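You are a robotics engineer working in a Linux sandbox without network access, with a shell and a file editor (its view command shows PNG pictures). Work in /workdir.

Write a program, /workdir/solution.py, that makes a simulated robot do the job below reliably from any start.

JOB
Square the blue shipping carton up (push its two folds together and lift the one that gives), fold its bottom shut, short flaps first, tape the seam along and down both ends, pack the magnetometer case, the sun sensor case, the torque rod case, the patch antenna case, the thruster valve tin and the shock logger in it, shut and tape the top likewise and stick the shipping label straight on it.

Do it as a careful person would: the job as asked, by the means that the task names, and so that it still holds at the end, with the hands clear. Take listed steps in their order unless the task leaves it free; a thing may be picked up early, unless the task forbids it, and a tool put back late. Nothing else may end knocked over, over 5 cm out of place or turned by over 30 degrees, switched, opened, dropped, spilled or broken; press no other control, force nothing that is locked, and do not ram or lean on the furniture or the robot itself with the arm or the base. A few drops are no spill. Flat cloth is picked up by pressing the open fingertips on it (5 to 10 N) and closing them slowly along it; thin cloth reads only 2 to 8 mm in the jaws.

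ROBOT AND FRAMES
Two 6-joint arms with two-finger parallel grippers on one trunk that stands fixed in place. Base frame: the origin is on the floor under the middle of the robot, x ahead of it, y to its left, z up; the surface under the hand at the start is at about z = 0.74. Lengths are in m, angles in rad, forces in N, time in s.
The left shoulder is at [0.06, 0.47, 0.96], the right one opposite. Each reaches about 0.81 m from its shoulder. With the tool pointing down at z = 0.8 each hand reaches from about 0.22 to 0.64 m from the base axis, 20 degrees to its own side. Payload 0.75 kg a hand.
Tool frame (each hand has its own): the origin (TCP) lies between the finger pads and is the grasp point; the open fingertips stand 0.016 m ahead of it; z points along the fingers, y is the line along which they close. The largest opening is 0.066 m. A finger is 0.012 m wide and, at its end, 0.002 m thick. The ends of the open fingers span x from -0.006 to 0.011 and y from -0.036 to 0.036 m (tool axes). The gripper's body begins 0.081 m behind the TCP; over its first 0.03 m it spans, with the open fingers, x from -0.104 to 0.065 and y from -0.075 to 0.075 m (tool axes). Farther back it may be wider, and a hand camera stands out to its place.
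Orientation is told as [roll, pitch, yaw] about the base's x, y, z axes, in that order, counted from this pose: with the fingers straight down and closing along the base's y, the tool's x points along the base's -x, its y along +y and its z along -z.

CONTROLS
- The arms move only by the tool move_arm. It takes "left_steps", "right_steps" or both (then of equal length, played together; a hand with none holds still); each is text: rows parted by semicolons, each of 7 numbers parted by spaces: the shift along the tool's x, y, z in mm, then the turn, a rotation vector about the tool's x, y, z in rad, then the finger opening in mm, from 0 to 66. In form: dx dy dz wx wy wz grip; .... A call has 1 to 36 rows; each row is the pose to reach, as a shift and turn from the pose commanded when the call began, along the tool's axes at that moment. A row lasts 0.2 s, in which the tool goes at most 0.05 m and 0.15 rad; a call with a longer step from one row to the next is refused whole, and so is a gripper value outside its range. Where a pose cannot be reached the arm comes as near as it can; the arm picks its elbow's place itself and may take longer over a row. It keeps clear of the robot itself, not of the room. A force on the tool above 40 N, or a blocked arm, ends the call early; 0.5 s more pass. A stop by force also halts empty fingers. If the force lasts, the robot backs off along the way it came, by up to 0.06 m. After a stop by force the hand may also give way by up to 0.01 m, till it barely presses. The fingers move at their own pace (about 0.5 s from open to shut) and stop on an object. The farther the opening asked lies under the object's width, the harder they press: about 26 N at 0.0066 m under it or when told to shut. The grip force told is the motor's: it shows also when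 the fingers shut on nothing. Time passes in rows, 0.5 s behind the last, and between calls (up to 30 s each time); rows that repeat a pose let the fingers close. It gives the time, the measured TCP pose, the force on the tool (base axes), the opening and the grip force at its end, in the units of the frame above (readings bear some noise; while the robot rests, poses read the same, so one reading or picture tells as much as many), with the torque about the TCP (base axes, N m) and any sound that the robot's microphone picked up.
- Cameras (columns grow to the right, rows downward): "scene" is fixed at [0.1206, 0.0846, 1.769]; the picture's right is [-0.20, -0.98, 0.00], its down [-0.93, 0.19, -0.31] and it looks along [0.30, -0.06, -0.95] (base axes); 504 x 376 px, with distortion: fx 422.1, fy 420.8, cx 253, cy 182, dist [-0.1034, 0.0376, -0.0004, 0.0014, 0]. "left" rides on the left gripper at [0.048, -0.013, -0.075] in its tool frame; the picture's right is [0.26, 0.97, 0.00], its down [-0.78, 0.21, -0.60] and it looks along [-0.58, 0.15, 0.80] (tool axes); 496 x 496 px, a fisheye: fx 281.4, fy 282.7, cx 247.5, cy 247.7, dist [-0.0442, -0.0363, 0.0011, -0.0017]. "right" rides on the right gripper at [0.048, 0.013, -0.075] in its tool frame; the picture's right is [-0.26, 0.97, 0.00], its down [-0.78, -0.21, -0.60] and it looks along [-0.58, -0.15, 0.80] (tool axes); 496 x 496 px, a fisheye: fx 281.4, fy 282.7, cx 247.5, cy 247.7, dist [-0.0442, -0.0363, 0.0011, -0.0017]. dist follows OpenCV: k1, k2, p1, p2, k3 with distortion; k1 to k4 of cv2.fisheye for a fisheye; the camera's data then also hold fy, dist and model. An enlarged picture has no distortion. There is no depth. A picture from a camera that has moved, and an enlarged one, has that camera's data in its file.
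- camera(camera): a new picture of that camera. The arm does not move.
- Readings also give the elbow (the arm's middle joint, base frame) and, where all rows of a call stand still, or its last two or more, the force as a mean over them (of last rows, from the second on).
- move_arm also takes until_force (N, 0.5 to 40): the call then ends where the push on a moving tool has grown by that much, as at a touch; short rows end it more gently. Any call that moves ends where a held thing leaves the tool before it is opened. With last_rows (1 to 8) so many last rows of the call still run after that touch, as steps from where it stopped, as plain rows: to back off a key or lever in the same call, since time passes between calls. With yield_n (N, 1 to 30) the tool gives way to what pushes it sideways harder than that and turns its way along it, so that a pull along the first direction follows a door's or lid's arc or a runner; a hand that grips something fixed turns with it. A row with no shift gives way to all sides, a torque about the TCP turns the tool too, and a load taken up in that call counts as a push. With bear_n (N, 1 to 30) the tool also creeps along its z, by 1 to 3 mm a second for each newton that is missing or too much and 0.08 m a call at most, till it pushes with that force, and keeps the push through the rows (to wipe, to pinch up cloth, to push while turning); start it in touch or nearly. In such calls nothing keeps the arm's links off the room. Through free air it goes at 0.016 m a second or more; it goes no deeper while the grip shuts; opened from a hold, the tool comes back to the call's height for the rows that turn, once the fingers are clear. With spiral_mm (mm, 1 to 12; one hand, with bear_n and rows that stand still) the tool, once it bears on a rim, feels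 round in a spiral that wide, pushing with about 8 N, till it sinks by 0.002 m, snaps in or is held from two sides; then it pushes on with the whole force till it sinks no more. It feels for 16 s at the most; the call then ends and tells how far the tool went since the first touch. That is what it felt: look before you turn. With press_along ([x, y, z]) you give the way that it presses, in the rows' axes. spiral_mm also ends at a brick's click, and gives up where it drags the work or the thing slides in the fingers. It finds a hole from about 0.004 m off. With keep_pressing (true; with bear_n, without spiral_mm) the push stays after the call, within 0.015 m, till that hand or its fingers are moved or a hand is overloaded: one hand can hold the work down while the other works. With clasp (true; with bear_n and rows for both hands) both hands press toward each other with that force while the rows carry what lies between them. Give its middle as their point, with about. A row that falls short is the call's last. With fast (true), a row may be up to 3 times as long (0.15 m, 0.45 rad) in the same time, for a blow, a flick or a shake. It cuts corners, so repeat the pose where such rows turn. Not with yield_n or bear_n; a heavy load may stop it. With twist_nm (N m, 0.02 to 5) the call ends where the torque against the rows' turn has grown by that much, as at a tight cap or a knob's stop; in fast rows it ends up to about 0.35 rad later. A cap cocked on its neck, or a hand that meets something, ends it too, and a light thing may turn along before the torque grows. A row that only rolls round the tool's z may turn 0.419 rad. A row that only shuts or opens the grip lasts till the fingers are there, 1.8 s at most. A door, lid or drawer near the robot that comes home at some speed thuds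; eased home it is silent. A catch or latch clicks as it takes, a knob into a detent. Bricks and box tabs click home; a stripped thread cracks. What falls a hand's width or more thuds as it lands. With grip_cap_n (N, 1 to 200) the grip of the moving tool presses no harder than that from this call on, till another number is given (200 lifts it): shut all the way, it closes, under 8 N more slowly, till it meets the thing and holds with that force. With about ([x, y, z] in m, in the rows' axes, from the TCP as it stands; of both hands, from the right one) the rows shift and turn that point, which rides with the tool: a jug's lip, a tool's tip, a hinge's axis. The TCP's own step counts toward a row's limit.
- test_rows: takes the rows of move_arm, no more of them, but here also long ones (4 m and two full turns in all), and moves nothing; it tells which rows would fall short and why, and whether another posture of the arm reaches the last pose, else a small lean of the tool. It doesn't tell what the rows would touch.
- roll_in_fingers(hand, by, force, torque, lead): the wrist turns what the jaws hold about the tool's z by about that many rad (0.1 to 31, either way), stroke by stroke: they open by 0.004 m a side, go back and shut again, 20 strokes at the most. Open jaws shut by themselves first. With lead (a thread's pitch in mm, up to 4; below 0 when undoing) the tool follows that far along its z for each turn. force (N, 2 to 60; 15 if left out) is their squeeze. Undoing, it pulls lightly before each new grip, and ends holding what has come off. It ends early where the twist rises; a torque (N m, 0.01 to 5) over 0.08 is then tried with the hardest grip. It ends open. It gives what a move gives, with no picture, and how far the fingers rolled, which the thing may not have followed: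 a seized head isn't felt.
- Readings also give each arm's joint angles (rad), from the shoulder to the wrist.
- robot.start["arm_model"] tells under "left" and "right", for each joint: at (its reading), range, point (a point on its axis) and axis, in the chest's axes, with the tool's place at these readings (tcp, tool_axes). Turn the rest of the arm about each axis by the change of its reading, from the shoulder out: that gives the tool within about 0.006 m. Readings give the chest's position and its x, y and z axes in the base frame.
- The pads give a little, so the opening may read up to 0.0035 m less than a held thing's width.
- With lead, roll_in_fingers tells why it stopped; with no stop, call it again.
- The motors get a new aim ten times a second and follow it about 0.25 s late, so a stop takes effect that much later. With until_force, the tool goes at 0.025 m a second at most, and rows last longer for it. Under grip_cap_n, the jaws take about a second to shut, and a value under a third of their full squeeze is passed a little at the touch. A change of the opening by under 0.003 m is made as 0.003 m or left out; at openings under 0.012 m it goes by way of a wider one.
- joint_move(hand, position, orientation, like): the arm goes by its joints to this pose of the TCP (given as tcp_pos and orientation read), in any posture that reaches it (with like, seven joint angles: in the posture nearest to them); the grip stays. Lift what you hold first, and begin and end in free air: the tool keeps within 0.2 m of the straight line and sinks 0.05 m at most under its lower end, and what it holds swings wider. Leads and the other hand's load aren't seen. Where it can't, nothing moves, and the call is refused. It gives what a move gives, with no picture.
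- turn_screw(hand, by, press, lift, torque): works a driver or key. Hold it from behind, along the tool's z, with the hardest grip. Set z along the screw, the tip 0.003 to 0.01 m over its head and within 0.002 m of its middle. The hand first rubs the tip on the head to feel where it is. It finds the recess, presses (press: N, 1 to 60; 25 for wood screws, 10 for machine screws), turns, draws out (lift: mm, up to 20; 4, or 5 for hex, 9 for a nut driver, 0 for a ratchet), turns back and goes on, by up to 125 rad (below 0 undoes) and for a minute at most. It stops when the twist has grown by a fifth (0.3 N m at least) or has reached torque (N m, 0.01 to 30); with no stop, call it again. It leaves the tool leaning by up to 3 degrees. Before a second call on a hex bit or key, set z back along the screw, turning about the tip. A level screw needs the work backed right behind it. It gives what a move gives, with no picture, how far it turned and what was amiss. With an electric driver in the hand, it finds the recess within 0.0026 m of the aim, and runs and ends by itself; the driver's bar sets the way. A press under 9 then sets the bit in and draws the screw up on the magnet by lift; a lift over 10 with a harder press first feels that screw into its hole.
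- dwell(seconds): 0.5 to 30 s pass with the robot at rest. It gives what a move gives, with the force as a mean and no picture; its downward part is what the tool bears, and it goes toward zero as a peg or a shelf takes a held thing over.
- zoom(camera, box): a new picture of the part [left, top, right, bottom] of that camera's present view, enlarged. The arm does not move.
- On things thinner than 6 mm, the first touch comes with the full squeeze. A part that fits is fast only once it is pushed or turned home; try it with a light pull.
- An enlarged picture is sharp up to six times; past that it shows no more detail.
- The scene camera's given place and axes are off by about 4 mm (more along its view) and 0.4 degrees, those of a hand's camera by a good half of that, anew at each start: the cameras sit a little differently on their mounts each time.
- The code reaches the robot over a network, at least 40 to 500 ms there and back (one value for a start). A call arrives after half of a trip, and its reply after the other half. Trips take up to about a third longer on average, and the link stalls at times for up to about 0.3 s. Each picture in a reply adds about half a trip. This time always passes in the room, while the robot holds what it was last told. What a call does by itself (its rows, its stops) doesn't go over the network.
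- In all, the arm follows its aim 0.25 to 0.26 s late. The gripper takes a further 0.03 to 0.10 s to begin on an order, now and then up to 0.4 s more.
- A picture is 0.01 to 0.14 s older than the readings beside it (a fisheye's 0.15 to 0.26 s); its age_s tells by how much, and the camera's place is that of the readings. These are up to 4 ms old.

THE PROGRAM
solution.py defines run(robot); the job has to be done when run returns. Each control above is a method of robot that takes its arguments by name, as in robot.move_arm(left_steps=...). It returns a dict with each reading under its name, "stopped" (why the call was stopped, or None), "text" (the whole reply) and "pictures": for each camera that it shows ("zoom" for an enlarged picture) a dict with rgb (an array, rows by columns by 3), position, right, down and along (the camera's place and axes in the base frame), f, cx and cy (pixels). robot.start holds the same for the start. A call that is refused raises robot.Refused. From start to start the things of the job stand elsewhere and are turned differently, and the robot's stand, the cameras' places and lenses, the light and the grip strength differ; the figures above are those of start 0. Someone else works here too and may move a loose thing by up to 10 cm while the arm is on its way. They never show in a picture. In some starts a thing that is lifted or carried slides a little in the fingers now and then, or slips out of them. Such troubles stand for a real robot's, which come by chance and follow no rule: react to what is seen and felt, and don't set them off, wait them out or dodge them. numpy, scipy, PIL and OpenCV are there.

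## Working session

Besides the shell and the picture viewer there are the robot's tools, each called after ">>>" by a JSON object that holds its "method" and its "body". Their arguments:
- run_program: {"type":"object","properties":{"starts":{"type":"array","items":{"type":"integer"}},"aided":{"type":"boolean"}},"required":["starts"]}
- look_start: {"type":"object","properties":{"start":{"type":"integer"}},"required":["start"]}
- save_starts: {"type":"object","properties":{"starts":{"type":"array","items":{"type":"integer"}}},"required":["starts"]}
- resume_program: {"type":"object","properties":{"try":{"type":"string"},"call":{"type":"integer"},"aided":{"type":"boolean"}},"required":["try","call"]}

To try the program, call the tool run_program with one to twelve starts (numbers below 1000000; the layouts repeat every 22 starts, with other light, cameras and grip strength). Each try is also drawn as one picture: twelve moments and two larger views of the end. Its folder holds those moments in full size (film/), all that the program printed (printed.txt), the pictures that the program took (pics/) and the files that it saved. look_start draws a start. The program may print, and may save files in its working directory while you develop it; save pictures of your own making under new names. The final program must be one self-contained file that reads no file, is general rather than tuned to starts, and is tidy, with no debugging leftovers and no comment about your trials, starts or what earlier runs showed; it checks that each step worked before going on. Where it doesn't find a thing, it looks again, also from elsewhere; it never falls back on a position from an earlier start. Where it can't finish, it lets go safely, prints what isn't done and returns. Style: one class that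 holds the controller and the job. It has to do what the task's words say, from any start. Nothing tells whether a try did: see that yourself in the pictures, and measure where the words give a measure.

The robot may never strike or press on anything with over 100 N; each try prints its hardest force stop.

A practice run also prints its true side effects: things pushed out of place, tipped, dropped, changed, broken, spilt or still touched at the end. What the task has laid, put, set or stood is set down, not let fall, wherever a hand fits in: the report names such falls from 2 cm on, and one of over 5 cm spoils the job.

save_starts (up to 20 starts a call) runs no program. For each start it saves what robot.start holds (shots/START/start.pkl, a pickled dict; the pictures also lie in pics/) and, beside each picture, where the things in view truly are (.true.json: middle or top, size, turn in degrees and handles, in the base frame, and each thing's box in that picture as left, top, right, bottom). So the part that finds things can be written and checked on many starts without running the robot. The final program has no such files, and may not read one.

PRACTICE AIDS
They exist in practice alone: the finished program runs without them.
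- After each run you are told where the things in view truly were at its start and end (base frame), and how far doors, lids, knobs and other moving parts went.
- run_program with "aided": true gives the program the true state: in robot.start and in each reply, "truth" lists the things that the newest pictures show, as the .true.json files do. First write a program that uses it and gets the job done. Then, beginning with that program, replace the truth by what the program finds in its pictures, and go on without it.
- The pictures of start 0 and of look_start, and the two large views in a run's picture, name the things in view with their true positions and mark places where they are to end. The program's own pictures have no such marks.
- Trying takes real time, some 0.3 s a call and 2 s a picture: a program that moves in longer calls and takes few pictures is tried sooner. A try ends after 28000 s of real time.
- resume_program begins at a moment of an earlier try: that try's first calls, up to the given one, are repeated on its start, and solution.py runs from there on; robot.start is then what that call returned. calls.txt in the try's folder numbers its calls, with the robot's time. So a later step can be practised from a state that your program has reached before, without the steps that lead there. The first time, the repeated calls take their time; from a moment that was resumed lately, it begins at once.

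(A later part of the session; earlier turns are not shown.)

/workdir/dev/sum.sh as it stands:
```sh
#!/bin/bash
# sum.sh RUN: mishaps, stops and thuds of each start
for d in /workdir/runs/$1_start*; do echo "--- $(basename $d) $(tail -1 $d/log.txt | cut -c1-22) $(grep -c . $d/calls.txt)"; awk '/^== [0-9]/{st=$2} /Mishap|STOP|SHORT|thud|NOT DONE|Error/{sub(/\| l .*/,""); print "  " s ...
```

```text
truly, at the end (base frame, m): blue shipping carton middle [0.359, -0.167, 0.876], turned 6.0 degrees; magnetometer case middle [0.452, 0.347, 0.754], turned 130.0 degrees; blue shipping carton inside top [0.35, -0.08, 0.921], turned 6.0 degrees; sun sensor case middle [0.295, 0.361, 0.753], turned -83.0 degrees; torque rod case middle [0.561, 0.194, 0.754], turned -100.0 degrees; patch antenna case middle [0.435, 0.251, 0.751], turned -99.0 degrees; thruster valve tin middle [0.584, 0.301, 0.756], turned -6.0 degrees; shock logger middle [0.367, 0.467, 0.75], turned 113.0 degrees; shipping label middle [0.728, -0.36, 0.815], turned -74.0 degrees
truly, parts that move: blue shipping carton left wall turns from 90 (shut) to 0 (open) degrees: 2 at the start, 2 to 92.1 on the way, 92 at the end; blue shipping carton front bottom flap turns from 90 (shut) to 0 (open) degrees: 0 at the start, 0 to 90.3 on the way, 90.3 at the end; blue shipping carton left bottom flap turns from 90 (shut) to 0 (open) degrees: 0 at the start, 0 to 149.3 on the way, 90.4 at the end; blue shipping carton back wall turns from 90 (shut) to 0 (open) degrees: 178 at the start, 45 to 178 on the way, 88 at the end; blue shipping carton front top flap turns from 90 (shut) to 0 (open) degrees: 0 at the start, -0.7 to 3.2 on the way, 1.7 at the end; blue shipping carton left top flap turns from 90 (shut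) to 0 (open) degrees: 0 at the start, 0 to 0 on the way, 0 at the end; blue shipping carton back bottom flap turns from 90 (shut) to 0 (open) degrees: 0 at the start, -0.1 to 90.3 on the way, 90.3 at the end; blue shipping carton back top flap turns from 90 (shut) to 0 (open) degrees: 0 at the start, -2.8 to 3.2 on the way, 2.8 at the end
NOT DONE shut and tape its bottom

start 181: the program ran to its end; ended at 1398 s after 591 calls; force stops 0; side effects: none; picture: runs/152_start181/film.png
truly, at the start (base frame, m): blue shipping carton middle [0.358, 0.023, 0.742], turned -89.0 degrees; magnetometer case middle [0.479, 0.206, 0.754], turned -82.0 degrees; blue shipping carton inside top [0.314, 0.022, 0.828], turned -89.0 degrees; sun sensor case middle [0.447, 0.36, 0.753], turned 106.0 degrees; torque rod case middle [0.589, 0.177, 0.754], turned -20.0 degrees; patch antenna case middle [0.486, 0.456, 0.751], turned 139.0 degrees; thruster valve tin middle [0.39, 0.237, 0.756], turned 4.0 degrees; shock logger middle [0.347, 0.336, 0.75], turned 145.0 degrees; shipping label middle [0.727, -0.324, 0.815], turned -91.0 degrees; blue shipping carton back wall middle [0.362, -0.147, 0.752], turned to 178.0 degrees (shut 90.0, open 0.0); blue shipping carton back bottom flap middle [0.268, -0.149, 0.752], turned to 0.0 degrees (shut 90.0, open 0.0); blue shipping carton left wall middle [0.357, 0.058, 0.749], turned to 2.0 degrees (shut 90.0, open 0.0); blue shipping carton front bottom flap middle [0.264, 0.021, 0.742], turned to 0.0 degrees (shut 90.0, open 0.0); blue shipping carton left bottom flap middle [0.267, 0.056, 0.749], turned to 0.0 degrees (shut 90.0, open 0.0); blue shipping carton back top flap middle [0.456, -0.145, 0.752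], turned to 0.0 degrees (shut 90.0, open 0.0); blue shipping carton front top flap middle [0.452, 0.025, 0.742], turned to 0.0 degrees (shut 90.0, open 0.0)
truly, at the end (base frame, m): blue shipping carton middle [0.39, -0.031, 0.792], turned -30.0 degrees; magnetometer case middle [0.432, -0.113, 0.761], turned 145.0 degrees; sun sensor case middle [0.362, -0.068, 0.758], turned -31.0 degrees; patch antenna case middle [0.291, -0.028, 0.758], turned 156.0 degrees; thruster valve tin middle [0.315, -0.125, 0.761], turned 18.0 degrees; shock logger middle [0.256, -0.089, 0.757], turned 144.0 degrees; shipping label middle [0.324, -0.139, 0.845], turned 60.0 degrees
truly, parts that move: blue shipping carton back wall turns from 90 (shut) to 0 (open) degrees: 178 at the start, 45 to 178 on the way, 89.2 at the end; blue shipping carton back bottom flap turns from 90 (shut) to 0 (open) degrees: 0 at the start, -0.3 to 90.3 on the way, 90 at the end; blue shipping carton left wall turns from 90 (shut) to 0 (open) degrees: 2 at the start, 2 to 92.1 on the way, 90.8 at the end; blue shipping carton front bottom flap turns from 90 (shut) to 0 (open) degrees: 0 at the start, 0 to 90.3 on the way, 90 at the end; blue shipping carton left bottom flap turns from 90 (shut) to 0 (open) degrees: 0 at the start, 0 to 147.6 on the way, 89.7 at the end; blue shipping carton back top flap turns from 90 (shut) to 0 (open) degrees: 0 at the start, -1.3 to 90.3 on the way, 90 at the end; blue shipping carton front top flap turns from 90 (shut) to 0 (open) degrees: 0 at the start, -1.5 to 90.3 on the way, 90.2 at the end; blue shipping carton left top flap turns from 90 (shut) to 0 (open) degrees: 0 at the start, 0 to 143.6 on the way, 89.9 at the end

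start 182: the program ran to its end; ended at 1595 s after 627 calls; force stops 0; side effects: none; picture: runs/152_start182/film.png
truly, at the start (base frame, m): blue shipping carton middle [0.423, 0.058, 0.742], turned -85.0 degrees; magnetometer case middle [0.492, 0.458, 0.754], turned 11.0 degrees; blue shipping carton inside top [0.379, 0.054, 0.828], turned -85.0 degrees; sun sensor case middle [0.303, 0.261, 0.753], turned 77.0 degrees; torque rod case middle [0.519, 0.311, 0.754], turned -170.0 degrees; patch antenna case middle [0.646, 0.377, 0.751], turned 22.0 degrees; thruster valve tin middle [0.382, 0.253, 0.756], turned -108.0 degrees; shock logger middle [0.355, 0.379, 0.75], turned -54.0 degrees; shipping label middle [0.76, -0.315, 0.815], turned -128.0 degrees; blue shipping carton front bottom flap middle [0.33, 0.05, 0.742], turned to 0.0 degrees (shut 90.0, open 0.0); blue shipping carton left bottom flap middle [0.33, 0.085, 0.749], turned to 0.0 degrees (shut 90.0, open 0.0); blue shipping carton back bottom flap middle [0.344, -0.119, 0.752], turned to 0.0 degrees (shut 90.0, open 0.0); blue shipping carton left wall middle [0.42, 0.093, 0.749], turned to 2.0 degrees (shut 90.0, open 0.0); blue shipping carton back wall middle [0.438, -0.111, 0.752], turned to 178.0 degrees (shut 90.0, open 0.0); blue shipping carton left top flap middle [0.51, 0.101, 0.749], turned to 0.0 degrees (shut 90.0, open 0.0); blue shipping carton front top flap middle [0.517, 0.066, 0.742], turned to 0.0 degrees (shut 90.0, open 0.0)
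truly, at the end (base frame, m): blue shipping carton middle [0.391, -0.015, 0.792], turned -25.0 degrees; magnetometer case middle [0.437, -0.089, 0.761], turned -30.0 degrees; blue shipping carton inside top [0.354, -0.093, 0.748], turned -25.0 degrees; sun sensor case middle [0.371, -0.048, 0.758], turned -25.0 degrees; torque rod case middle [0.404, -0.144, 0.761], turned 161.0 degrees; patch antenna case middle [0.3, -0.017, 0.758], turned -112.0 degrees; thruster valve tin middle [0.33, -0.127, 0.759], turned 144.0 degrees; shock logger middle [0.272, -0.082, 0.757], turned 150.0 degrees; shipping label middle [0.76, -0.315, 0.815], turned -128.0 degrees
truly, parts that move: blue shipping carton front bottom flap turns from 90 (shut) to 0 (open) degrees: 0 at the start, -0.3 to 90.3 on the way, 90 at the end; blue shipping carton left bottom flap turns from 90 (shut) to 0 (open) degrees: 0 at the start, 0 to 148.7 on the way, 89.8 at the end; blue shipping carton back bottom flap turns from 90 (shut) to 0 (open) degrees: 0 at the start, -0.2 to 90.3 on the way, 90 at the end; blue shipping carton left wall turns from 90 (shut) to 0 (open) degrees: 2 at the start, 2 to 92.1 on the way, 90.7 at the end; blue shipping carton back wall turns from 90 (shut) to 0 (open) degrees: 178 at the start, 45 to 178 on the way, 89.3 at the end; blue shipping carton left top flap turns from 90 (shut) to 0 (open) degrees: 0 at the start, 0 to 143.6 on the way, 90 at the end; blue shipping carton front top flap turns from 90 (shut) to 0 (open) degrees: 0 at the start, -2.1 to 90.3 on the way, 90.3 at the end; blue shipping carton back top flap turns from 90 (shut) to 0 (open) degrees: 0 at the start, -1.6 to 90.3 on the way, 90 at the end
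NOT DONE lay the label on

start 184: the program ran to its end; ended at 1497 s after 623 calls; force stops 0; side effects: none; picture: runs/152_start184/film.png
truly, at the start (base frame, m): blue shipping carton middle [0.396, -0.042, 0.742], turned -89.0 degrees; magnetometer case middle [0.553, 0.166, 0.754], turned 115.0 degrees; blue shipping carton inside top [0.351, -0.043, 0.828], turned -89.0 degrees; sun sensor case middle [0.293, 0.323, 0.753], turned 84.0 degrees; torque rod case middle [0.381, 0.163, 0.754], turned 129.0 degrees; patch antenna case middle [0.48, 0.294, 0.751], turned 128.0 degrees; thruster valve tin middle [0.367, 0.385, 0.756], turned -117.0 degrees; shock logger middle [0.284, 0.191, 0.75], turned 113.0 degrees; shipping label middle [0.678, -0.42, 0.815], turned -109.0 degrees; blue shipping carton left bottom flap middle [0.305, -0.008, 0.749], turned to 0.0 degrees (shut 90.0, open 0.0); blue shipping carton front bottom flap middle [0.302, -0.043, 0.742], turned to 0.0 degrees (shut 90.0, open 0.0); blue shipping carton left wall middle [0.395, -0.007, 0.749], turned to 2.0 degrees (shut 90.0, open 0.0); blue shipping carton back bottom flap middle [0.304, -0.213, 0.752], turned to 0.0 degrees (shut 90.0, open 0.0); blue shipping carton back wall middle [0.398, -0.212, 0.752], turned to 178.0 degrees (shut 90.0, open 0.0); blue shipping carton left top flap middle [0.485, -0.006, 0.749], turned to 0.0 degrees (shut 90.0, open 0.0); blue shipping carton front top flap middle [0.49, -0.041, 0.742], turned to 0.0 degrees (shut 90.0, open 0.0)
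truly, at the end (base frame, m): blue shipping carton middle [0.402, -0.03, 0.792], turned -31.0 degrees; magnetometer case middle [0.441, -0.113, 0.761], turned 145.0 degrees; blue shipping carton inside top [0.357, -0.104, 0.748], turned -31.0 degrees; sun sensor case middle [0.374, -0.069, 0.758], turned -31.0 degrees; torque rod case middle [0.394, -0.165, 0.761], turned -29.0 degrees; patch antenna case middle [0.307, -0.019, 0.758], turned 153.0 degrees; thruster valve tin middle [0.322, -0.127, 0.761], turned -61.0 degrees; shock logger middle [0.271, -0.089, 0.757], turned 143.0 degrees; shipping label middle [0.334, -0.133, 0.846], turned 57.0 degrees; red tape gun middle [0.39, -0.442, 0.769], turned 24.0 degrees
truly, parts that move: blue shipping carton left bottom flap turns from 90 (shut) to 0 (open) degrees: 0 at the start, 0 to 151 on the way, 89.7 at the end; blue shipping carton front bottom flap turns from 90 (shut) to 0 (open) degrees: 0 at the start, -0.4 to 90.4 on the way, 90 at the end; blue shipping carton left wall turns from 90 (shut) to 0 (open) degrees: 2 at the start, 2 to 92.1 on the way, 90.7 at the end; blue shipping carton back bottom flap turns from 90 (shut) to 0 (open) degrees: 0 at the start, -0.1 to 90.4 on the way, 90 at the end; blue shipping carton back wall turns from 90 (shut) to 0 (open) degrees: 178 at the start, 45 to 178 on the way, 89.3 at the end; blue shipping carton left top flap turns from 90 (shut) to 0 (open) degrees: 0 at the start, 0 to 143.6 on the way, 89.9 at the end; blue shipping carton front top flap turns from 90 (shut) to 0 (open) degrees: 0 at the start, 0 to 90.3 on the way, 90.2 at the end; blue shipping carton back top flap turns from 90 (shut) to 0 (open) degrees: 0 at the start, -1.3 to 90.3 on the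 way, 90 at the end

start 185: the program ran to its end; ended at 1425 s after 593 calls; force stops 0; side effects: none; picture: runs/152_start185/film.png
truly, at the start (base frame, m): blue shipping carton middle [0.349, -0.078, 0.742], turned -73.0 degrees; magnetometer case middle [0.572, -0.044, 0.754], turned -29.0 degrees; blue shipping carton inside top [0.306, -0.091, 0.828], turned -73.0 degrees; sun sensor case middle [0.438, 0.152, 0.753], turned 23.0 degrees; torque rod case middle [0.387, 0.322, 0.754], turned -88.0 degrees; patch antenna case middle [0.525, 0.33, 0.751], turned 83.0 degrees; thruster valve tin middle [0.591, 0.186, 0.756], turned 72.0 degrees; shock logger middle [0.433, 0.23, 0.75], turned 7.0 degrees; shipping label middle [0.687, -0.4, 0.815], turned -109.0 degrees; blue shipping carton back wall middle [0.397, -0.241, 0.752], turned to 178.0 degrees (shut 90.0, open 0.0); blue shipping carton back bottom flap middle [0.307, -0.268, 0.752], turned to 0.0 degrees (shut 90.0, open 0.0); blue shipping carton back top flap middle [0.487, -0.214, 0.752], turned to 0.0 degrees (shut 90.0, open 0.0); blue shipping carton left wall middle [0.338, -0.044, 0.749], turned to 2.0 degrees (shut 90.0, open 0.0); blue shipping carton front bottom flap middle [0.259, -0.105, 0.742], turned to 0.0 degrees (shut 90.0, open 0.0); blue shipping carton front top flap middle [0.438, -0.051, 0.742], turned to 0.0 degrees (shut 90.0, open 0.0); blue shipping carton left bottom flap middle [0.252, -0.07, 0.749], turned to 0.0 degrees (shut 90.0, open 0.0)
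truly, at the end (base frame, m): blue shipping carton middle [0.389, -0.03, 0.792], turned -32.0 degrees; magnetometer case middle [0.427, -0.112, 0.761], turned 145.0 degrees; blue shipping carton inside top [0.343, -0.103, 0.748], turned -32.0 degrees; sun sensor case middle [0.36, -0.067, 0.758], turned 147.0 degrees; torque rod case middle [0.379, -0.164, 0.761], turned -26.0 degrees; patch antenna case middle [0.291, -0.022, 0.758], turned 64.0 degrees; thruster valve tin middle [0.312, -0.123, 0.761], turned -52.0 degrees; shock logger middle [0.258, -0.087, 0.757], turned -31.0 degrees; shipping label middle [0.32, -0.133, 0.845], turned 58.0 degrees; red tape gun middle [0.431, -0.478, 0.769], turned 15.0 degrees
truly, parts that move: blue shipping carton back wall turns from 90 (shut) to 0 (open) degrees: 178 at the start, 45 to 178 on the way, 89.2 at the end; blue shipping carton back bottom flap turns from 90 (shut) to 0 (open) degrees: 0 at the start, -0.9 to 90.3 on the way, 90 at the end; blue shipping carton back top flap turns from 90 (shut) to 0 (open) degrees: 0 at the start, -0.7 to 90.3 on the way, 90 at the end; blue shipping carton left wall turns from 90 (shut) to 0 (open) degrees: 2 at the start, 2 to 92.1 on the way, 90.8 at the end; blue shipping carton front bottom flap turns from 90 (shut) to 0 (open) degrees: 0 at the start, -0.2 to 90.3 on the way, 90 at the end; blue shipping carton front top flap turns from 90 (shut) to 0 (open) degrees: 0 at the start, -0.2 to 90.3 on the way, 90.1 at the end; blue shipping carton left bottom flap turns from 90 (shut) to 0 (open) degrees: 0 at the start, 0 to 148.9 on the way, 89.7 at the end; blue shipping carton left top flap turns from 90 (shut) to 0 (open) degrees: 0 at the start, 0 to 143.6 on the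 way, 89.9 at the end

start 186: the program ran to its end; ended at 1616 s after 628 calls; force stops 0; side effects: none; picture: runs/152_start186/film.png
truly, at the start (base frame, m): blue shipping carton middle [0.355, -0.074, 0.742], turned -84.0 degrees; magnetometer case middle [0.652, -0.114, 0.754], turned -83.0 degrees; blue shipping carton inside top [0.311, -0.079, 0.828], turned -84.0 degrees; sun sensor case middle [0.372, 0.159, 0.753], turned -116.0 degrees; torque rod case middle [0.545, 0.074, 0.754], turned -58.0 degrees; patch antenna case middle [0.473, 0.323, 0.751], turned 87.0 degrees; thruster valve tin middle [0.65, 0.142, 0.756], turned 45.0 degrees; shock logger middle [0.539, 0.188, 0.75], turned -88.0 degrees; shipping label middle [0.681, -0.489, 0.815], turned -106.0 degrees; blue shipping carton back wall middle [0.374, -0.243, 0.752], turned to 178.0 degrees (shut 90.0, open 0.0); blue shipping carton back top flap middle [0.467, -0.233, 0.752], turned to 0.0 degrees (shut 90.0, open 0.0); blue shipping carton back bottom flap middle [0.28, -0.253, 0.752], turned to 0.0 degrees (shut 90.0, open 0.0); blue shipping carton left wall middle [0.352, -0.039, 0.749], turned to 2.0 degrees (shut 90.0, open 0.0); blue shipping carton front top flap middle [0.449, -0.064, 0.742], turned to 0.0 degrees (shut 90.0, open 0.0); blue shipping carton left top flap middle [0.441, -0.03, 0.749], turned to 0.0 degrees (shut 90.0, open 0.0); blue shipping carton front bottom flap middle [0.262, -0.084, 0.742], turned to 0.0 degrees (shut 90.0, open 0.0)
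truly, at the end (base frame, m): blue shipping carton middle [0.397, -0.03, 0.792], turned -32.0 degrees; blue shipping carton inside top [0.351, -0.104, 0.748], turned -32.0 degrees; sun sensor case middle [0.367, -0.066, 0.758], turned 147.0 degrees; torque rod case middle [0.388, -0.166, 0.761], turned 150.0 degrees; patch antenna case middle [0.302, -0.026, 0.758], turned 64.0 degrees; thruster valve tin middle [0.311, -0.121, 0.762], turned 58.0 degrees; shock logger middle [0.265, -0.086, 0.757], turned 149.0 degrees; shipping label middle [0.326, -0.137, 0.845], turned 58.0 degrees; red tape gun middle [0.438, -0.485, 0.769], turned 15.0 degrees
truly, parts that move: blue shipping carton back wall turns from 90 (shut) to 0 (open) degrees: 178 at the start, 45 to 178 on the way, 89.2 at the end; blue shipping carton back top flap turns from 90 (shut) to 0 (open) degrees: 0 at the start, -1.3 to 90.3 on the way, 90 at the end; blue shipping carton back bottom flap turns from 90 (shut) to 0 (open) degrees: 0 at the start, 0 to 90.3 on the way, 90 at the end; blue shipping carton left wall turns from 90 (shut) to 0 (open) degrees: 2 at the start, 2 to 92.1 on the way, 90.8 at the end; blue shipping carton front top flap turns from 90 (shut) to 0 (open) degrees: 0 at the start, -0.2 to 90.3 on the way, 90.1 at the end; blue shipping carton left top flap turns from 90 (shut) to 0 (open) degrees: 0 at the start, 0 to 143.6 on the way, 89.8 at the end; blue shipping carton front bottom flap turns from 90 (shut) to 0 (open) degrees: 0 at the start, -0.9 to 90.3 on the way, 90 at the end; blue shipping carton left bottom flap turns from 90 (shut) to 0 (open) degrees: 0 at the start, 0 to 149.1 on the way, 89.7 at the end

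start 187: the program ran to its end; ended at 1636 s after 599 calls; force stops 2, the hardest at 41 N; side effects: none; picture: runs/152_start187/film.png
truly, at the start (base frame, m): blue shipping carton middle [0.359, 0.024, 0.742], turned -90.0 degrees; magnetometer case middle [0.535, 0.258, 0.754], turned 8.0 degrees; blue shipping carton inside top [0.315, 0.024, 0.828], turned -90.0 degrees; sun sensor case middle [0.304, 0.269, 0.753], turned 49.0 degrees; torque rod case middle [0.592, 0.075, 0.754], turned -15.0 degrees; patch antenna case middle [0.317, 0.369, 0.751], turned -156.0 degrees; thruster valve tin middle [0.58, 0.157, 0.756], turned 120.0 degrees; shock logger middle [0.412, 0.257, 0.75], turned 60.0 degrees; shipping label middle [0.75, -0.35, 0.815], turned -60.0 degrees; blue shipping carton back bottom flap middle [0.265, -0.146, 0.752], turned to 0.0 degrees (shut 90.0, open 0.0); blue shipping carton front bottom flap middle [0.265, 0.024, 0.742], turned to 0.0 degrees (shut 90.0, open 0.0); blue shipping carton back wall middle [0.359, -0.146, 0.752], turned to 178.0 degrees (shut 90.0, open 0.0); blue shipping carton left bottom flap middle [0.269, 0.059, 0.749], turned to 0.0 degrees (shut 90.0, open 0.0); blue shipping carton left wall middle [0.359, 0.059, 0.749], turned to 2.0 degrees (shut 90.0, open 0.0); blue shipping carton back top flap middle [0.453, -0.146, 0.752], turned to 0.0 degrees (shut 90.0, open 0.0); blue shipping carton front top flap middle [0.453, 0.024, 0.742], turned to 0.0 degrees (shut 90.0, open 0.0)
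truly, at the end (base frame, m): blue shipping carton middle [0.394, -0.026, 0.792], turned -30.0 degrees; magnetometer case middle [0.433, -0.11, 0.761], turned 146.0 degrees; blue shipping carton inside top [0.35, -0.101, 0.748], turned -30.0 degrees; sun sensor case middle [0.365, -0.063, 0.758], turned -30.0 degrees; torque rod case middle [0.388, -0.162, 0.761], turned -25.0 degrees; patch antenna case middle [0.297, -0.026, 0.758], turned -115.0 degrees; thruster valve tin middle [0.312, -0.122, 0.762], turned 176.0 degrees; shock logger middle [0.265, -0.088, 0.757], turned -28.0 degrees; shipping label middle [0.328, -0.134, 0.845], turned 60.0 degrees
truly, parts that move: blue shipping carton back bottom flap turns from 90 (shut) to 0 (open) degrees: 0 at the start, -0.3 to 90.3 on the way, 90 at the end; blue shipping carton front bottom flap turns from 90 (shut) to 0 (open) degrees: 0 at the start, -0.3 to 90.3 on the way, 90 at the end; blue shipping carton back wall turns from 90 (shut) to 0 (open) degrees: 178 at the start, 45 to 178 on the way, 89.2 at the end; blue shipping carton left bottom flap turns from 90 (shut) to 0 (open) degrees: 0 at the start, 0 to 149.2 on the way, 89.7 at the end; blue shipping carton left wall turns from 90 (shut) to 0 (open) degrees: 2 at the start, 2 to 92.1 on the way, 90.8 at the end; blue shipping carton back top flap turns from 90 (shut) to 0 (open) degrees: 0 at the start, -0.8 to 90.3 on the way, 89.9 at the end; blue shipping carton front top flap turns from 90 (shut) to 0 (open) degrees: 0 at the start, 0 to 90.3 on the way, 90.2 at the end; blue shipping carton left top flap turns from 90 (shut) to 0 (open) degrees: 0 at the start, 0 to 143.6 on the way, 89.9 at the end

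start 188: the program ran to its end; ended at 1354 s after 557 calls; force stops 0; side effects: none; picture: runs/152_start188/film.png
truly, at the start (base frame, m): blue shipping carton middle [0.42, 0.055, 0.742], turned -90.0 degrees; magnetometer case middle [0.663, 0.275, 0.754], turned -92.0 degrees; blue shipping carton inside top [0.375, 0.055, 0.828], turned -90.0 degrees; sun sensor case middle [0.514, 0.262, 0.753], turned -75.0 degrees; torque rod case middle [0.603, 0.081, 0.754], turned 78.0 degrees; patch antenna case middle [0.407, 0.405, 0.751], turned 53.0 degrees; thruster valve tin middle [0.539, 0.415, 0.756], turned -114.0 degrees; shock logger middle [0.29, 0.425, 0.75], turned 98.0 degrees; shipping label middle [0.685, -0.35, 0.815], turned -90.0 degrees; blue shipping carton back bottom flap middle [0.326, -0.115, 0.752], turned to 0.0 degrees (shut 90.0, open 0.0); blue shipping carton front bottom flap middle [0.326, 0.055, 0.742], turned to 0.0 degrees (shut 90.0, open 0.0); blue shipping carton left bottom flap middle [0.33, 0.09, 0.749], turned to 0.0 degrees (shut 90.0, open 0.0); blue shipping carton back wall middle [0.42, -0.115, 0.752], turned to 178.0 degrees (shut 90.0, open 0.0); blue shipping carton left wall middle [0.42, 0.09, 0.749], turned to 2.0 degrees (shut 90.0, open 0.0); blue shipping carton left top flap middle [0.51, 0.09, 0.749], turned to 0.0 degrees (shut 90.0, open 0.0); blue shipping carton back top flap middle [0.514, -0.115, 0.752], turned to 0.0 degrees (shut 90.0, open 0.0)
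truly, at the end (base frame, m): blue shipping carton middle [0.394, -0.029, 0.792], turned -27.0 degrees; magnetometer case middle [0.435, -0.107, 0.761], turned -31.0 degrees; blue shipping carton inside top [0.354, -0.106, 0.748], turned -27.0 degrees; sun sensor case middle [0.379, -0.055, 0.756], turned 151.0 degrees; patch antenna case middle [0.295, -0.033, 0.758], turned 69.0 degrees; thruster valve tin middle [0.326, -0.134, 0.759], turned 127.0 degrees; shock logger middle [0.267, -0.098, 0.757], turned -32.0 degrees; shipping label middle [0.333, -0.138, 0.845], turned 64.0 degrees
truly, parts that move: blue shipping carton back bottom flap turns from 90 (shut) to 0 (open) degrees: 0 at the start, -0.8 to 90.3 on the way, 90 at the end; blue shipping carton front bottom flap turns from 90 (shut) to 0 (open) degrees: 0 at the start, 0 to 90.3 on the way, 90 at the end; blue shipping carton left bottom flap turns from 90 (shut) to 0 (open) degrees: 0 at the start, 0 to 148.9 on the way, 89.7 at the end; blue shipping carton back wall turns from 90 (shut) to 0 (open) degrees: 178 at the start, 45 to 178 on the way, 89.3 at the end; blue shipping carton left wall turns from 90 (shut) to 0 (open) degrees: 2 at the start, 2 to 92.1 on the way, 90.7 at the end; blue shipping carton left top flap turns from 90 (shut) to 0 (open) degrees: 0 at the start, 0 to 143.6 on the way, 89.9 at the end; blue shipping carton back top flap turns from 90 (shut) to 0 (open) degrees: 0 at the start, -1 to 90.3 on the way, 90 at the end; blue shipping carton front top flap turns from 90 (shut) to 0 (open) degrees: 0 at the start, -0.1 to 90.3 on the way, 90.2 at the end

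start 227: the program ran to its end; ended at 1704 s after 725 calls; force stops 0; side effects: none; picture: runs/152_start227/film.png
truly, at the start (base frame, m): blue shipping carton middle [0.379, 0.074, 0.742], turned -55.0 degrees; magnetometer case middle [0.307, 0.267, 0.754], turned -166.0 degrees; blue shipping carton inside top [0.342, 0.048, 0.828], turned -55.0 degrees; sun sensor case middle [0.552, 0.356, 0.753], turned 92.0 degrees; torque rod case middle [0.553, 0.222, 0.754], turned 79.0 degrees; patch antenna case middle [0.644, 0.179, 0.751], turned -129.0 degrees; thruster valve tin middle [0.355, 0.476, 0.756], turned 112.0 degrees; shock logger middle [0.287, 0.362, 0.75], turned 60.0 degrees; shipping label middle [0.67, -0.312, 0.815], turned -101.0 degrees; blue shipping carton left bottom flap middle [0.285, 0.051, 0.749], turned to 0.0 degrees (shut 90.0, open 0.0); blue shipping carton front bottom flap middle [0.301, 0.02, 0.742], turned to 0.0 degrees (shut 90.0, open 0.0); blue shipping carton left wall middle [0.359, 0.103, 0.749], turned to 2.0 degrees (shut 90.0, open 0.0); blue shipping carton back bottom flap middle [0.398, -0.119, 0.752], turned to 0.0 degrees (shut 90.0, open 0.0); blue shipping carton back wall middle [0.475, -0.066, 0.752], turned to 178.0 degrees (shut 90.0, open 0.0); blue shipping carton left top flap middle [0.433, 0.154, 0.749], turned to 0.0 degrees (shut 90.0, open 0.0); blue shipping carton front top flap middle [0.456, 0.127, 0.742], turned to 0.0 degrees (shut 90.0, open 0.0)
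truly, at the end (base frame, m): blue shipping carton middle [0.404, 0.415, 0.792], turned 28.0 degrees; magnetometer case middle [0.527, 0.349, 0.761], turned -151.0 degrees; blue shipping carton inside top [0.445, 0.339, 0.748], turned 28.0 degrees; sun sensor case middle [0.448, 0.326, 0.756], turned 28.0 degrees; torque rod case middle [0.531, 0.306, 0.761], turned -152.0 degrees; patch antenna case middle [0.39, 0.287, 0.758], turned 122.0 degrees; thruster valve tin middle [0.459, 0.277, 0.759], turned -149.0 degrees; shock logger middle [0.407, 0.242, 0.757], turned 28.0 degrees; shipping label middle [0.67, -0.312, 0.815], turned -101.0 degrees; blue shipping carton left top flap middle [0.312, 0.267, 0.873], turned to -37.4 degrees (shut 90.0, open 0.0); blue shipping carton front top flap middle [0.424, 0.377, 0.838], turned to 96.2 degrees (shut 90.0, open 0.0)
truly, parts that move: blue shipping carton left bottom flap turns from 90 (shut) to 0 (open) degrees: 0 at the start, 0 to 150.1 on the way, 89.7 at the end; blue shipping carton front bottom flap turns from 90 (shut) to 0 (open) degrees: 0 at the start, 0 to 90.3 on the way, 90 at the end; blue shipping carton left wall turns from 90 (shut) to 0 (open) degrees: 2 at the start, 2 to 92.1 on the way, 91.7 at the end; blue shipping carton back bottom flap turns from 90 (shut) to 0 (open) degrees: 0 at the start, -0.1 to 90.3 on the way, 90 at the end; blue shipping carton back wall turns from 90 (shut) to 0 (open) degrees: 178 at the start, 45 to 178 on the way, 88.3 at the end; blue shipping carton left top flap turns from 90 (shut) to 0 (open) degrees: 0 at the start, -66.7 to 0 on the way, -37.4 at the end; blue shipping carton front top flap turns from 90 (shut) to 0 (open) degrees: 0 at the start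, -2.2 to 138.3 on the way, 96.2 at the end; blue shipping carton back top flap turns from 90 (shut) to 0 (open) degrees: 0 at the start, -1.4 to 102.6 on the way, 75.3 at the end
NOT DONE shut and tape the top
```

```bash
cd /workdir; dev/sum.sh 152 | cut -c1-420; awk '/== 5 /{p=1} p' runs/152_start180/log.txt | cut -c1-190 | grep -v "^  \[.*fit carton scene 0\.[0-6]" | head -120
```

```text
--- 152_start177 [582] t=1444 end | l [ 582
--- 152_start178 [551] t=1579 end | l [ 551
--- 152_start179 [599] t=1484 end | l [ 599
--- 152_start180 [350] t=927 end | l [0 350
  3: [69] t=128 STOP stopped in row 6 (right hand): the force on the tool passed its limit at 45 N (the readings are from 
  5: [173] t=422 STOP stopped in row 17 (right hand): the held thing left the tool; the commanded pose is now the measured 
  5: Mishap: the tape gun slipped out of the right hand.
  5: Mishap: the tape doesn't stick.
  5: Mishap: there is no clear way for the right hand.
  5: Mishap: there is no clear way for the right hand.
  5: NOT DONE shut and tape its bottom
--- 152_start181 [591] t=1398 end | l [ 591
  9: Mishap: the fingers don't get round the sun sensor case.
  9: Mishap: something is in the way of the sun sensor case.
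--- 152_start182 [627] t=1592 end | l [ 627
  7: SHORT 303 ["left hand out of reach, approached as far as the arm can: row 16 (row 16: the arm can't take that pose from this posture; short by 0.023 m and 0.07 rad)"]
  14: [515] t=1293 STOP stopped in row 6 (right hand): the arm was blocked; the commanded pose is now the measured one 
  14: Mishap: the tape gun was stopped.
  16: Mishap: there is no room to take the label.
  16: Mishap: there is no room to take the label.
  16: Mishap: there is no room to take the label.
  16: Mishap: there is no room to take the label.
  16: NOT DONE lay the label on
--- 152_start184 [623] t=1496 end | l [ 623
--- 152_start185 [593] t=1425 end | l [ 593
--- 152_start186 [628] t=1616 end | l [ 628
  2: [61] t=123 STOP stopped in row 6 (left hand): the held thing left the tool; the commanded pose is now the measured o 
  2: Mishap: the sun sensor case slipped out of the left hand.
--- 152_start187 [599] t=1636 end | l [ 599
  3: [79] t=156 STOP stopped in row 4 (right hand): the force on the tool passed its limit at 40 N (the readings are from 
  3: [82] t=160 STOP stopped in row 6 (right hand): the force on the tool passed its limit at 41 N (the readings are from 
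  11: Mishap: the patch antenna case isn't between the fingers.
--- 152_start188 [557] t=1354 end | l [ 557
--- 152_start227 [725] t=1700 end | l [ 725
  14: Mishap: the tape gun doesn't meet the carton.
  14: Mishap: the tape gun doesn't meet the carton.
  14: Mishap: there is no clear way for the right hand.
  14:       <672 thud, thud>
  14: Mishap: there is no room to fold the long flaps.
  14: NOT DONE shut and tape the top
== 5 shut and tape its bottom
  [122] fit carton scene 0.96 [ 0.35  -0.     0.876] 91.2 [88.  1.  2. -2.  3.] 
  easiest fold the short flaps 0 {'l': (0.99, [-0.5, -0.0, 2.1, -0.9, 0.9, 0.0])}
  easiest fold the short flaps 0 {'r': (0.99, [0.5, 0.0, 2.1, 0.9, 0.9, -0.1])}
  [126] fit carton left 0.93 [ 0.353 -0.     0.876] 90.2 [88.  1.  2. -2.  3.] [-0.   0.3 -0.3  0.6  0.1  1.4]
  [128] fit carton right 0.88 [0.357 0.    0.876] 91.3 [88.  0.  2. -1.  3.] [ 0.8 -0.1  0.2 -1.  -1.2 -4.2]
[129] t=294 mv | l [0.354 0.117 0.866] e[ 2 -3  6] F[ 1 -3  7] g60.8 | r [ 0.359 -0.116  0.864] e[0 4 4] F[2 3 5] g60.5
[131] t=311 mv | l [0.354 0.099 0.915] e[-1  1 -1] F[-2  0 -4] g60.1 | r [ 0.357 -0.097  0.917] e[-1  1  0] F[-1 -1 -3] g60.1
[132] t=314 mv | l [0.354 0.111 1.005] e[ 1 -1 -1] F[ 0  0 -3] g60.1 | r [ 0.358 -0.109  1.007] e[0 0 1] F[ 0  0 -4] g60.1
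  [135] fit carton scene 0.99 [0.352 0.002 0.876] 91.6 [89.  1. 86. -2. 93.] 
  [136] fit magnetometer scene 0.57 [0.452 0.346 0.754] 130.4  
  [136] fit sun scene 0.95 [0.296 0.361 0.753] 96.9  
  [136] fit torque scene 0.53 [0.56  0.196 0.754] 79.8  
  [137] fit torque scene 0.97 [0.56  0.195 0.754] 80.0  
  [136] fit patch scene 0.77 [0.435 0.251 0.751] 170.9  
  [136] fit thruster scene 0.80 [0.58  0.301 0.756] 0.0  
  [136] fit shock scene 0.99 [0.366 0.466 0.75 ] 112.0  
  [136] fit tape scene 0.90 [ 0.474 -0.368  0.769] -8.1  
  easiest hold the carton T {'l': (0.99, [-0.7, 0.5, 1.0, -0.3, 1.5, 0.8])}
  easiest hold the carton T {'r': (0.99, [1.0, 0.1, 1.6, 0.2, 1.2, -0.7])}
  [141] fit carton left 0.96 [ 0.35  -0.     0.876] 91.9 [89.  1. 90. -2. 92.] [ 0.1  0.2 -0.2  0.4  0.3  1. ]
  [143] fit carton right 0.95 [0.35  0.002 0.876] 91.8 [89.  2. 89. -2. 91.] [ 0.7 -0.3  0.1 -1.2 -0.7 -4.2]
[144] t=343 mv | l [0.433 0.067 0.986] e[-2  0  2] F[ 1 -2  3] g40.2 | r [ 0.265 -0.063  0.984] e[ 0  0 -1] F[1 1 3] g40.2
[145] t=344 mv | l [0.434 0.064 0.978] e[-1 -1  1] F[ 2 -1  2] g40.2 | r [ 0.265 -0.06   0.976] e[-1  1 -1] F[1 1 3] g40.2
[147] t=350 mv | l [0.325 0.006 0.981] e[0 0 1] F[-3  7 -2] g2.3/33 | r [ 0.324 -0.205  0.98 ] e[0 1 0] F[-4 -3 -3] g2.3/33
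[148] t=351 mv | l [0.325 0.005 0.977] e[0 0 0] F[ 0 -2  3] g2.3/33 | r [ 0.324 -0.206  0.976] e[ 0 -1 -1] F[2 2 2] g2.3/32
[150] t=356 mv | l [0.309 0.016 1.034] e[ 0 -1  1] F[ 0  0 -4] g40.6 | r [ 0.341 -0.218  1.031] e[ 0  0 -1] F[-6 -2 -3] g40.2
  [153] fit carton scene 0.96 [ 0.327 -0.1    0.876] 145.2 [90.  1. 89.  1. 90.] 
  easiest fold the long flaps 25 {'l': (0.99, [-0.8, 0.3, 1.6, -0.8, 0.8, 0.1])}
  easiest fold the long flaps 0 {'r': (0.98, [1.1, -0.5, 2.4, -0.1, 0.6, 1.8])}
  [157] fit carton left 0.97 [ 0.327 -0.099  0.876] 145.0 [90.  1. 89.  1. 90.] [ 0.   0.3 -0.2  0.6  0.3  1.1]
  [159] fit carton right 0.81 [ 0.327 -0.1    0.876] 145.1 [90.  1. 89.  1. 90.] [ 0.9 -0.1 -0.1 -1.  -1.  -4.1]
[160] t=388 mv | l [ 0.321 -0.055  0.931] e[ 1 -6 16] F[ 2 -5  9] g0.0/23 | r [ 0.283 -0.113  0.93 ] e[5 4 9] F[ 2  4 12] g0.0/24
[161] t=392 mv | l [ 0.324 -0.054  0.931] e[ 3 -5 15] F[ 2 -4 14] g0.0/24 | r [ 0.36  -0.168  0.931] e[-1  4  7] F[3 5 4] g0.0/23
[162] t=395 mv | l [ 0.286 -0.063  0.932] e[12 -9 39] F[ 4  4 17] g65.1 | r [ 0.359 -0.169  0.932] e[-1  3  8] F[1 4 2] g0.0/23
[163] t=397 mv | l [ 0.284 -0.063  0.932] e[10 -9 39] F[ 2  5 18] g65.1 | r [ 0.336 -0.2    1.01 ] e[ 0  1 -2] F[-1  1 -4] g0.0/24
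  [165] fit carton scene 1.01 [ 0.321 -0.09   0.876] 147.4 [92. 90. 90. 90. 90.] 
  [166] fit tape scene 0.78 [ 0.474 -0.368  0.769] -8.3  
  easiest reach the tape gun T {'r': (0.66, [0.2, 0.2, 1.9, 0.0, 1.0, -2.8])}
  [169] fit tape right 0.78 [ 0.474 -0.367  0.769] -8.4  [ 0.9 -0.1  0.  -1.1 -0.9 -4.2]
[170] t=414 mv | l [ 0.284 -0.064  0.932] e[ 10 -10  39] F[ 4  2 20] g65.5 | r [ 0.424 -0.378  0.758] e[-2 -1 -1] F[ 2 -1  2] g40.2
[173] t=422 STOP stopped in row 17 (right hand): the held thing left the tool; the commanded pose is now the measured | l [ 0.285 -0.065  0.933] e[ 11 -10  40] F[1 0 5] g65.5 | r [ 0.445 -0.
Mishap: the tape gun slipped out of the right hand.
[177] t=427 mv | l [ 0.279 -0.061  1.005] e[ 0  0 -1] F[ 0  1 -3] g65.5 | r [ 0.445 -0.382  0.861] e[0 0 0] F[ 1  0 -1] g40.2
  easiest reach the tape gun T {'r': (0.68, [0.2, 0.2, 1.9, 0.0, 1.0, -2.7])}
[179] t=437 mv | l [0.151 0.611 1.042] e[ 0  0 -1] F[3 2 3] g65.5 | r [ 0.447 -0.381  0.934] e[1 0 1] F[ 0 -1 -4] g40.2
  [181] fit carton scene 0.87 [ 0.324 -0.088  0.876] 148.8 [92. 90. 90. 90. 90.] 
  easiest fold the long flaps 25 {'l': (0.99, [-0.8, 0.2, 1.7, -0.8, 0.7, 0.1])}
  easiest fold the long flaps 0 {'r': (0.98, [1.0, -0.5, 2.4, -0.0, 0.5, 1.6])}
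  [185] fit carton left 0.47 [ 0.324 -0.088  0.876] 148.7 [92. 90. 90. 86. 90.] [ 0.   0.3 -0.2  0.5  0.3  1.1]
  [187] fit carton right 0.75 [ 0.319 -0.097  0.876] 150.6 [92. 88. 90. 90. 90.] [ 0.9  0.3  0.6 -1.1 -0.4 -4.3]
[188] t=464 mv | l [ 0.308 -0.051  0.931] e[ 0 -4 15] F[ 0 -2 12] g0.0/24 | r [ 0.275 -0.115  0.928] e[2 4 6] F[3 3 8] g0.0/26
[189] t=467 mv | l [ 0.311 -0.05   0.931] e[ 2 -3 15] F[ 3 -2 13] g0.0/24 | r [ 0.359 -0.163  0.929] e[-1  3  4] F[2 5 4] g0.0/26
[190] t=471 mv | l [ 0.298 -0.05   0.934] e[35  7 39] F[10 16 18] g63.6 | r [ 0.36  -0.165  0.93 ] e[0 1 5] F[2 2 0] g0.0/26
[191] t=473 mv | l [ 0.298 -0.05   0.933] e[35  7 39] F[11 15 18] g63.6 | r [ 0.342 -0.2    1.011] e[1 0 1] F[ 0  1 -3] g0.0/26
  [193] fit carton scene 0.93 [ 0.321 -0.098  0.876] 153.4 [91. 90. 90. 90. 90.] 
  [195] fit tape scene 0.79 [ 0.455 -0.394  0.768] -17.5  
  easiest reach the tape gun T {'r': (0.93, [0.2, 0.2, 2.0, -0.0, 0.9, -2.6])}
  [198] fit tape right 0.75 [ 0.454 -0.392  0.768] -17.8  [ 0.8 -0.1  0.2 -1.  -0.9 -4.3]
[199] t=493 mv | l [ 0.299 -0.052  0.933] e[35  5 38] F[13 11 20] g63.6 | r [ 0.405 -0.395  0.758] e[ 0 -1  0] F[ 2 -1  2] g40.2
[202] t=501 mv | l [ 0.299 -0.052  0.933] e[35  5 38] F[12 10 21] g63.6 | r [ 0.453 -0.411  0.889] e[-1 -1 -3] F[-6 -1 -4] g21.8/11
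[204] t=506 mv | l [ 0.298 -0.053  0.933] e[35  4 38] F[12 10 21] g63.6 | r [ 0.491 -0.421  0.915] e[1 0 2] F[-7  1  0] g21.8/32
[205] t=508 mv | l [ 0.298 -0.053  0.933] e[35  4 38] F[12  9 21] g63.6 | r [ 0.482 -0.419  0.944] e[2 0 1] F[-1  0 -8] g21.8/32
  [207] fit tape right 0.80 [ 0.514 -0.411  0.909] -19.2  [ 0.8 -0.2  0.2 -1.  -0.8 -4.4]
[209] t=522 mv | l [ 0.298 -0.053  0.933] e[34  4 39] F[12 10 21] g64.0 | r [ 0.545 -0.202  1.131] e[ 3 -1  1] F[-9 -2 -8] g21.8/32
[211] t=532 mv | l [ 0.297 -0.053  0.933] e[34  4 39] F[11  9 21] g64.0 | r [ 0.606 -0.234  0.986] e[ 2 -1 -1] F[ 2  1 -2] g21.8/32
  [213] fit tape right 0.82 [ 0.584 -0.232  0.942] 152.9  [ 0.9 -0.2  0.2 -0.9 -0.8 -4.3]
[214] t=536 mv | l [ 0.297 -0.054  0.933] e[34  3 38] F[11  9 21] g64.0 | r [ 0.6   -0.228  0.986] e[ 1 -1 -1] F[15  1 -3] g21.8/32
[215] t=538 mv | l [ 0.297 -0.054  0.933] e[34  3 38] F[11  7 22] g64.0 | r [ 0.588 -0.222  0.987] e[ 1 -1 -1] F[15  1 -4] g21.8/32
[216] t=539 mv | l [ 0.297 -0.054  0.933] e[34  3 38] F[11  8 21] g64.0 | r [ 0.586 -0.222  0.987] e[ 2 -2  0] F[15  1 -4] g21.8/33
[217] t=541 mv | l [ 0.297 -0.054  0.933] e[34  3 38] F[11  9 21] g64.0 | r [ 0.585 -0.222  0.988] e[ 4 -4  0] F[16  0 -4] g21.8/32
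[218] t=542 mv | l [ 0.297 -0.054  0.933] e[34  3 39] F[11  9 22] g64.0 | r [ 0.584 -0.223  0.988] e[ 5 -6  0] F[16 -1 -3] g21.8/32
[219] t=543 mv | l [ 0.297 -0.054  0.933] e[33  3 39] F[11  9 21] g64.0 | r [ 0.582 -0.223  0.989] e[ 6 -7  2] F[18 -2 -3] g21.8/32
      <220 rip>
[220] t=547 mv | l [ 0.297 -0.054  0.933] e[33  3 39] F[10 10 22] g64.0 | r [ 0.578 -0.221  1.03 ] e[ 6 -7 -1] F[ 4 -2 -8] g21.8/32
      <221 rip, rip>
[222] t=562 mv | l [ 0.296 -0.054  0.933] e[33  3 39] F[12  8 21] g64.0 | r [ 0.484 -0.17   1.138] e[ 1 -1  1] F[8 3 0] g21.8/33
[223] t=564 mv | l [ 0.296 -0.054  0.933] e[33  3 39] F[12  8 20] g64.0 | r [ 0.464 -0.16   1.145] e[ 1 -1  1] F[ 7  2 -2] g21.8/32
  [225] fit tape right 0.79 [ 0.475 -0.175  1.099] 156.7  [ 0.8 -0.1  0.1 -1.  -0.9 -4.3]
[226] t=566 mv | l [ 0.296 -0.054  0.933] e[33  3 39] F[10  7 22] g64.0 | r [ 0.464 -0.16   1.14 ] e[ 2 -1  1] F[ 0  0 -2] g21.8/32
[227] t=568 mv | l [ 0.296 -0.054  0.933] e[33  3 39] F[12  6 20] g64.0 | r [ 0.463 -0.162  1.132] e[ 1 -2  7] F[6 3 2] g21.8/32
[228] t=569 mv | l [ 0.296 -0.054  0.933] e[33  3 38] F[12  6 20] g64.0 | r [ 0.463 -0.161  1.132] e[ 1 -2 10] F[8 2 3] g21.8/32
[229] t=570 mv | l [ 0.297 -0.054  0.933] e[33  3 38] F[12  6 20] g64.0 | r [ 0.463 -0.161  1.132] e[ 1 -2 12] F[6 2 5] g21.8/33
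      <230 rip, rip, rip, rip>
[230] t=576 mv | l [ 0.292 -0.056  0.931] e[28  1 37] F[12  7 20] g65.1 | r [ 0.379 -0.118  1.128] e[ 1 -1 11] F[5 3 3] g21.8/32
[231] t=582 mv | l [ 0.349 -0.042  0.971] e[ 1  0 -1] F[ 6 -7  0] g39.8 | r [ 0.377 -0.118  1.128] e[-1 -1 11] F[3 1 0] g21.8/32
[232] t=584 mv | l [ 0.347 -0.041  0.929] e[ 2 -5 24] F[ 2  0 19] g39.0 | r [ 0.377 -0.119  1.128] e[-1 -1 11] F[ 2  2 -2] g21.8/32
      <233 rip, rip, rip, rip, rip>
      <235 snap>
[235] t=604 mv | l [ 0.347 -0.041  0.929] e[ 1 -5 24] F[-2  2 16] g39.4 | r [0.071 0.036 1.097] e[-2  1 -3] F[ 3 -7 -6] g21.8/32
[236] t=609 mv | l [ 0.347 -0.041  0.929] e[ 1 -5 24] F[-1  2 16] g39.4 | r [0.043 0.05  1.025] e[-2  1 -1] F[ 3 -5 -4] g21.8/32
  [238] fit tape right 0.79 [0.082 0.021 1.022] -28.6  [ 0.8 -0.2  0.2 -1.  -0.8 -4.4]
[239] t=613 mv | l [ 0.347 -0.041  0.929] e[ 2 -5 24] F[-1  1 18] g39.4 | r [0.049 0.045 1.025] e[ 0  0 -3] F[-4  8 -5] g21.8/33
[240] t=614 mv | l [ 0.347 -0.041  0.929] e[ 2 -5 24] F[-2  1 16] g39.4 | r [0.061 0.039 1.025] e[-1  0 -3] F[-3  7 -6] g21.8/32
[241] t=615 mv | l [ 0.347 -0.041  0.929] e[ 2 -5 24] F[-1  1 16] g39.4 | r [0.064 0.038 1.025] e[-1  0 -2] F[-4  7 -6] g21.8/32
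[242] t=616 mv | l [ 0.347 -0.041  0.929] e[ 2 -5 24] F[ 0  1 16] g39.4 | r [0.065 0.037 1.026] e[-3  0 -2] F[-5  8 -5] g21.8/32
[243] t=618 mv | l [ 0.347 -0.041  0.929] e[ 2 -5 24] F[ 0  0 15] g39.4 | r [0.066 0.036 1.025] e[-4  1 -2] F[-6  8 -5] g21.8/33
[244] t=619 mv | l [ 0.347 -0.041  0.929] e[ 2 -5 24] F[ 1  1 17] g39.4 | r [0.067 0.035 1.025] e[-6  1 -2] F[-6  9 -5] g21.8/32
[245] t=620 mv | l [ 0.347 -0.041  0.929] e[ 2 -5 24] F[-1  1 16] g39.4 | r [0.068 0.034 1.026] e[-8  2 -1] F[-8  8 -4] g21.8/33
[246] t=623 mv | l [ 0.347 -0.041  0.929] e[ 2 -5 24] F[ 0  1 16] g39.4 | r [0.071 0.032 0.981] e[-9  1 -4] F[-5  1 -2] g21.8/33
[247] t=629 mv | l [ 0.347 -0.041  0.929] e[ 2 -5 24] F[-1  1 17] g39.4 | r [0.074 0.032 0.981] e[-8  2 -3] F[-6  3 -1] g22.2/33
[248] t=634 mv | l [ 0.348 -0.041  0.929] e[ 2 -5 24] F[ 0  0 15] g39.4 | r [0.076 0.03  0.981] e[-9  2 -3] F[-6  4 -2] g22.2/33
[249] t=639 mv | l [ 0.348 -0.041  0.929] e[ 3 -5 24] F[ 1  0 16] g39.4 | r [0.078 0.028 0.982] e[-9  1 -2] F[-7  4 -1] g22.6/33
Mishap: the tape doesn't stick.
[250] t=642 mv | l [ 0.351 -0.034  0.997] e[ 1  0 -1] F[-1  0 -3] g39.8 | r [0.086 0.027 0.98 ] e[-2  0 -5] F[-1  0 -3] g22.6/33
  easiest reach the tape gun T {'r': (0.96, [0.2, 0.2, 2.0, -0.0, 0.9, -2.6])}
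  easiest hold the carton [0, 10] {'l': (0.98, [-1.4, 0.5, 1.3, 0.7, 1.0, -1.2])}
[252] t=651 mv | l [0.15  0.609 1.043] e[ 0 -2  0] F[2 3 1] g39.8 | r [0.076 0.022 1.04 ] e[ 0  0 -2] F[ 0  0 -8] g22.6/33
[254] t=666 mv | l [0.149 0.609 1.042] e[-1 -2 -1] F[2 1 0] g39.8 | r [ 0.529 -0.195  1.152] e[ 1 -2  0] F[-10  -2  -9] g21.8/33
[256] t=678 mv | l [0.149 0.609 1.042] e[-2 -3 -1] F[2 1 1] g39.8 | r [ 0.479 -0.387  0.944] e[ 1 -1  0] F[ 2  0 -1] g21.8/32
  [258] fit tape right 0.75 [ 0.507 -0.374  0.904] -10.7  [ 0.7 -0.2  0.2 -1.  -0.9 -4.4]
[259] t=686 mv | l [0.149 0.608 1.042] e[-2 -3 -1] F[0 0 0] g39.8 | r [ 0.463 -0.384  0.897] e[ 1 -1  0] F[ 7  2 -4] g21.8/32
[261] t=693 mv | l [0.148 0.608 1.042] e[-2 -3 -1] F[0 1 0] g39.8 | r [ 0.412 -0.376  0.76 ] e[-2  1  3] F[-3  0 14] g21.8/10
[263] t=696 mv | l [0.148 0.608 1.042] e[-2 -3 -1] F[0 1 1] g39.8 | r [ 0.415 -0.379  0.847] e[ 2  0 -1] F[ 0  0 -4] g40.2
  easiest reach the tape gun T {'r': (0.7, [0.3, 0.2, 2.0, 0.0, 0.9, -2.7])}
  [265] fit tape scene 0.76 [ 0.464 -0.367  0.769] -8.2  
  [266] fit carton scene 0.91 [ 0.332 -0.108  0.876] 155.3 [92. 90. 90. 90. 90.] 
  easiest fold the long flaps 25 {'l': (0.99, [-0.8, 0.2, 1.7, -0.7, 0.6, -0.1])}
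  easiest fold the long flaps 0 {'r': (0.99, [0.8, -0.5, 2.4, 0.4, 0.6, 1.0])}
  [270] fit carton left 0.94 [ 0.333 -0.107  0.876] 155.2 [92. 90. 90. 93. 90.] [ 0.   0.3 -0.2  0.5  0.3  1.2]
```

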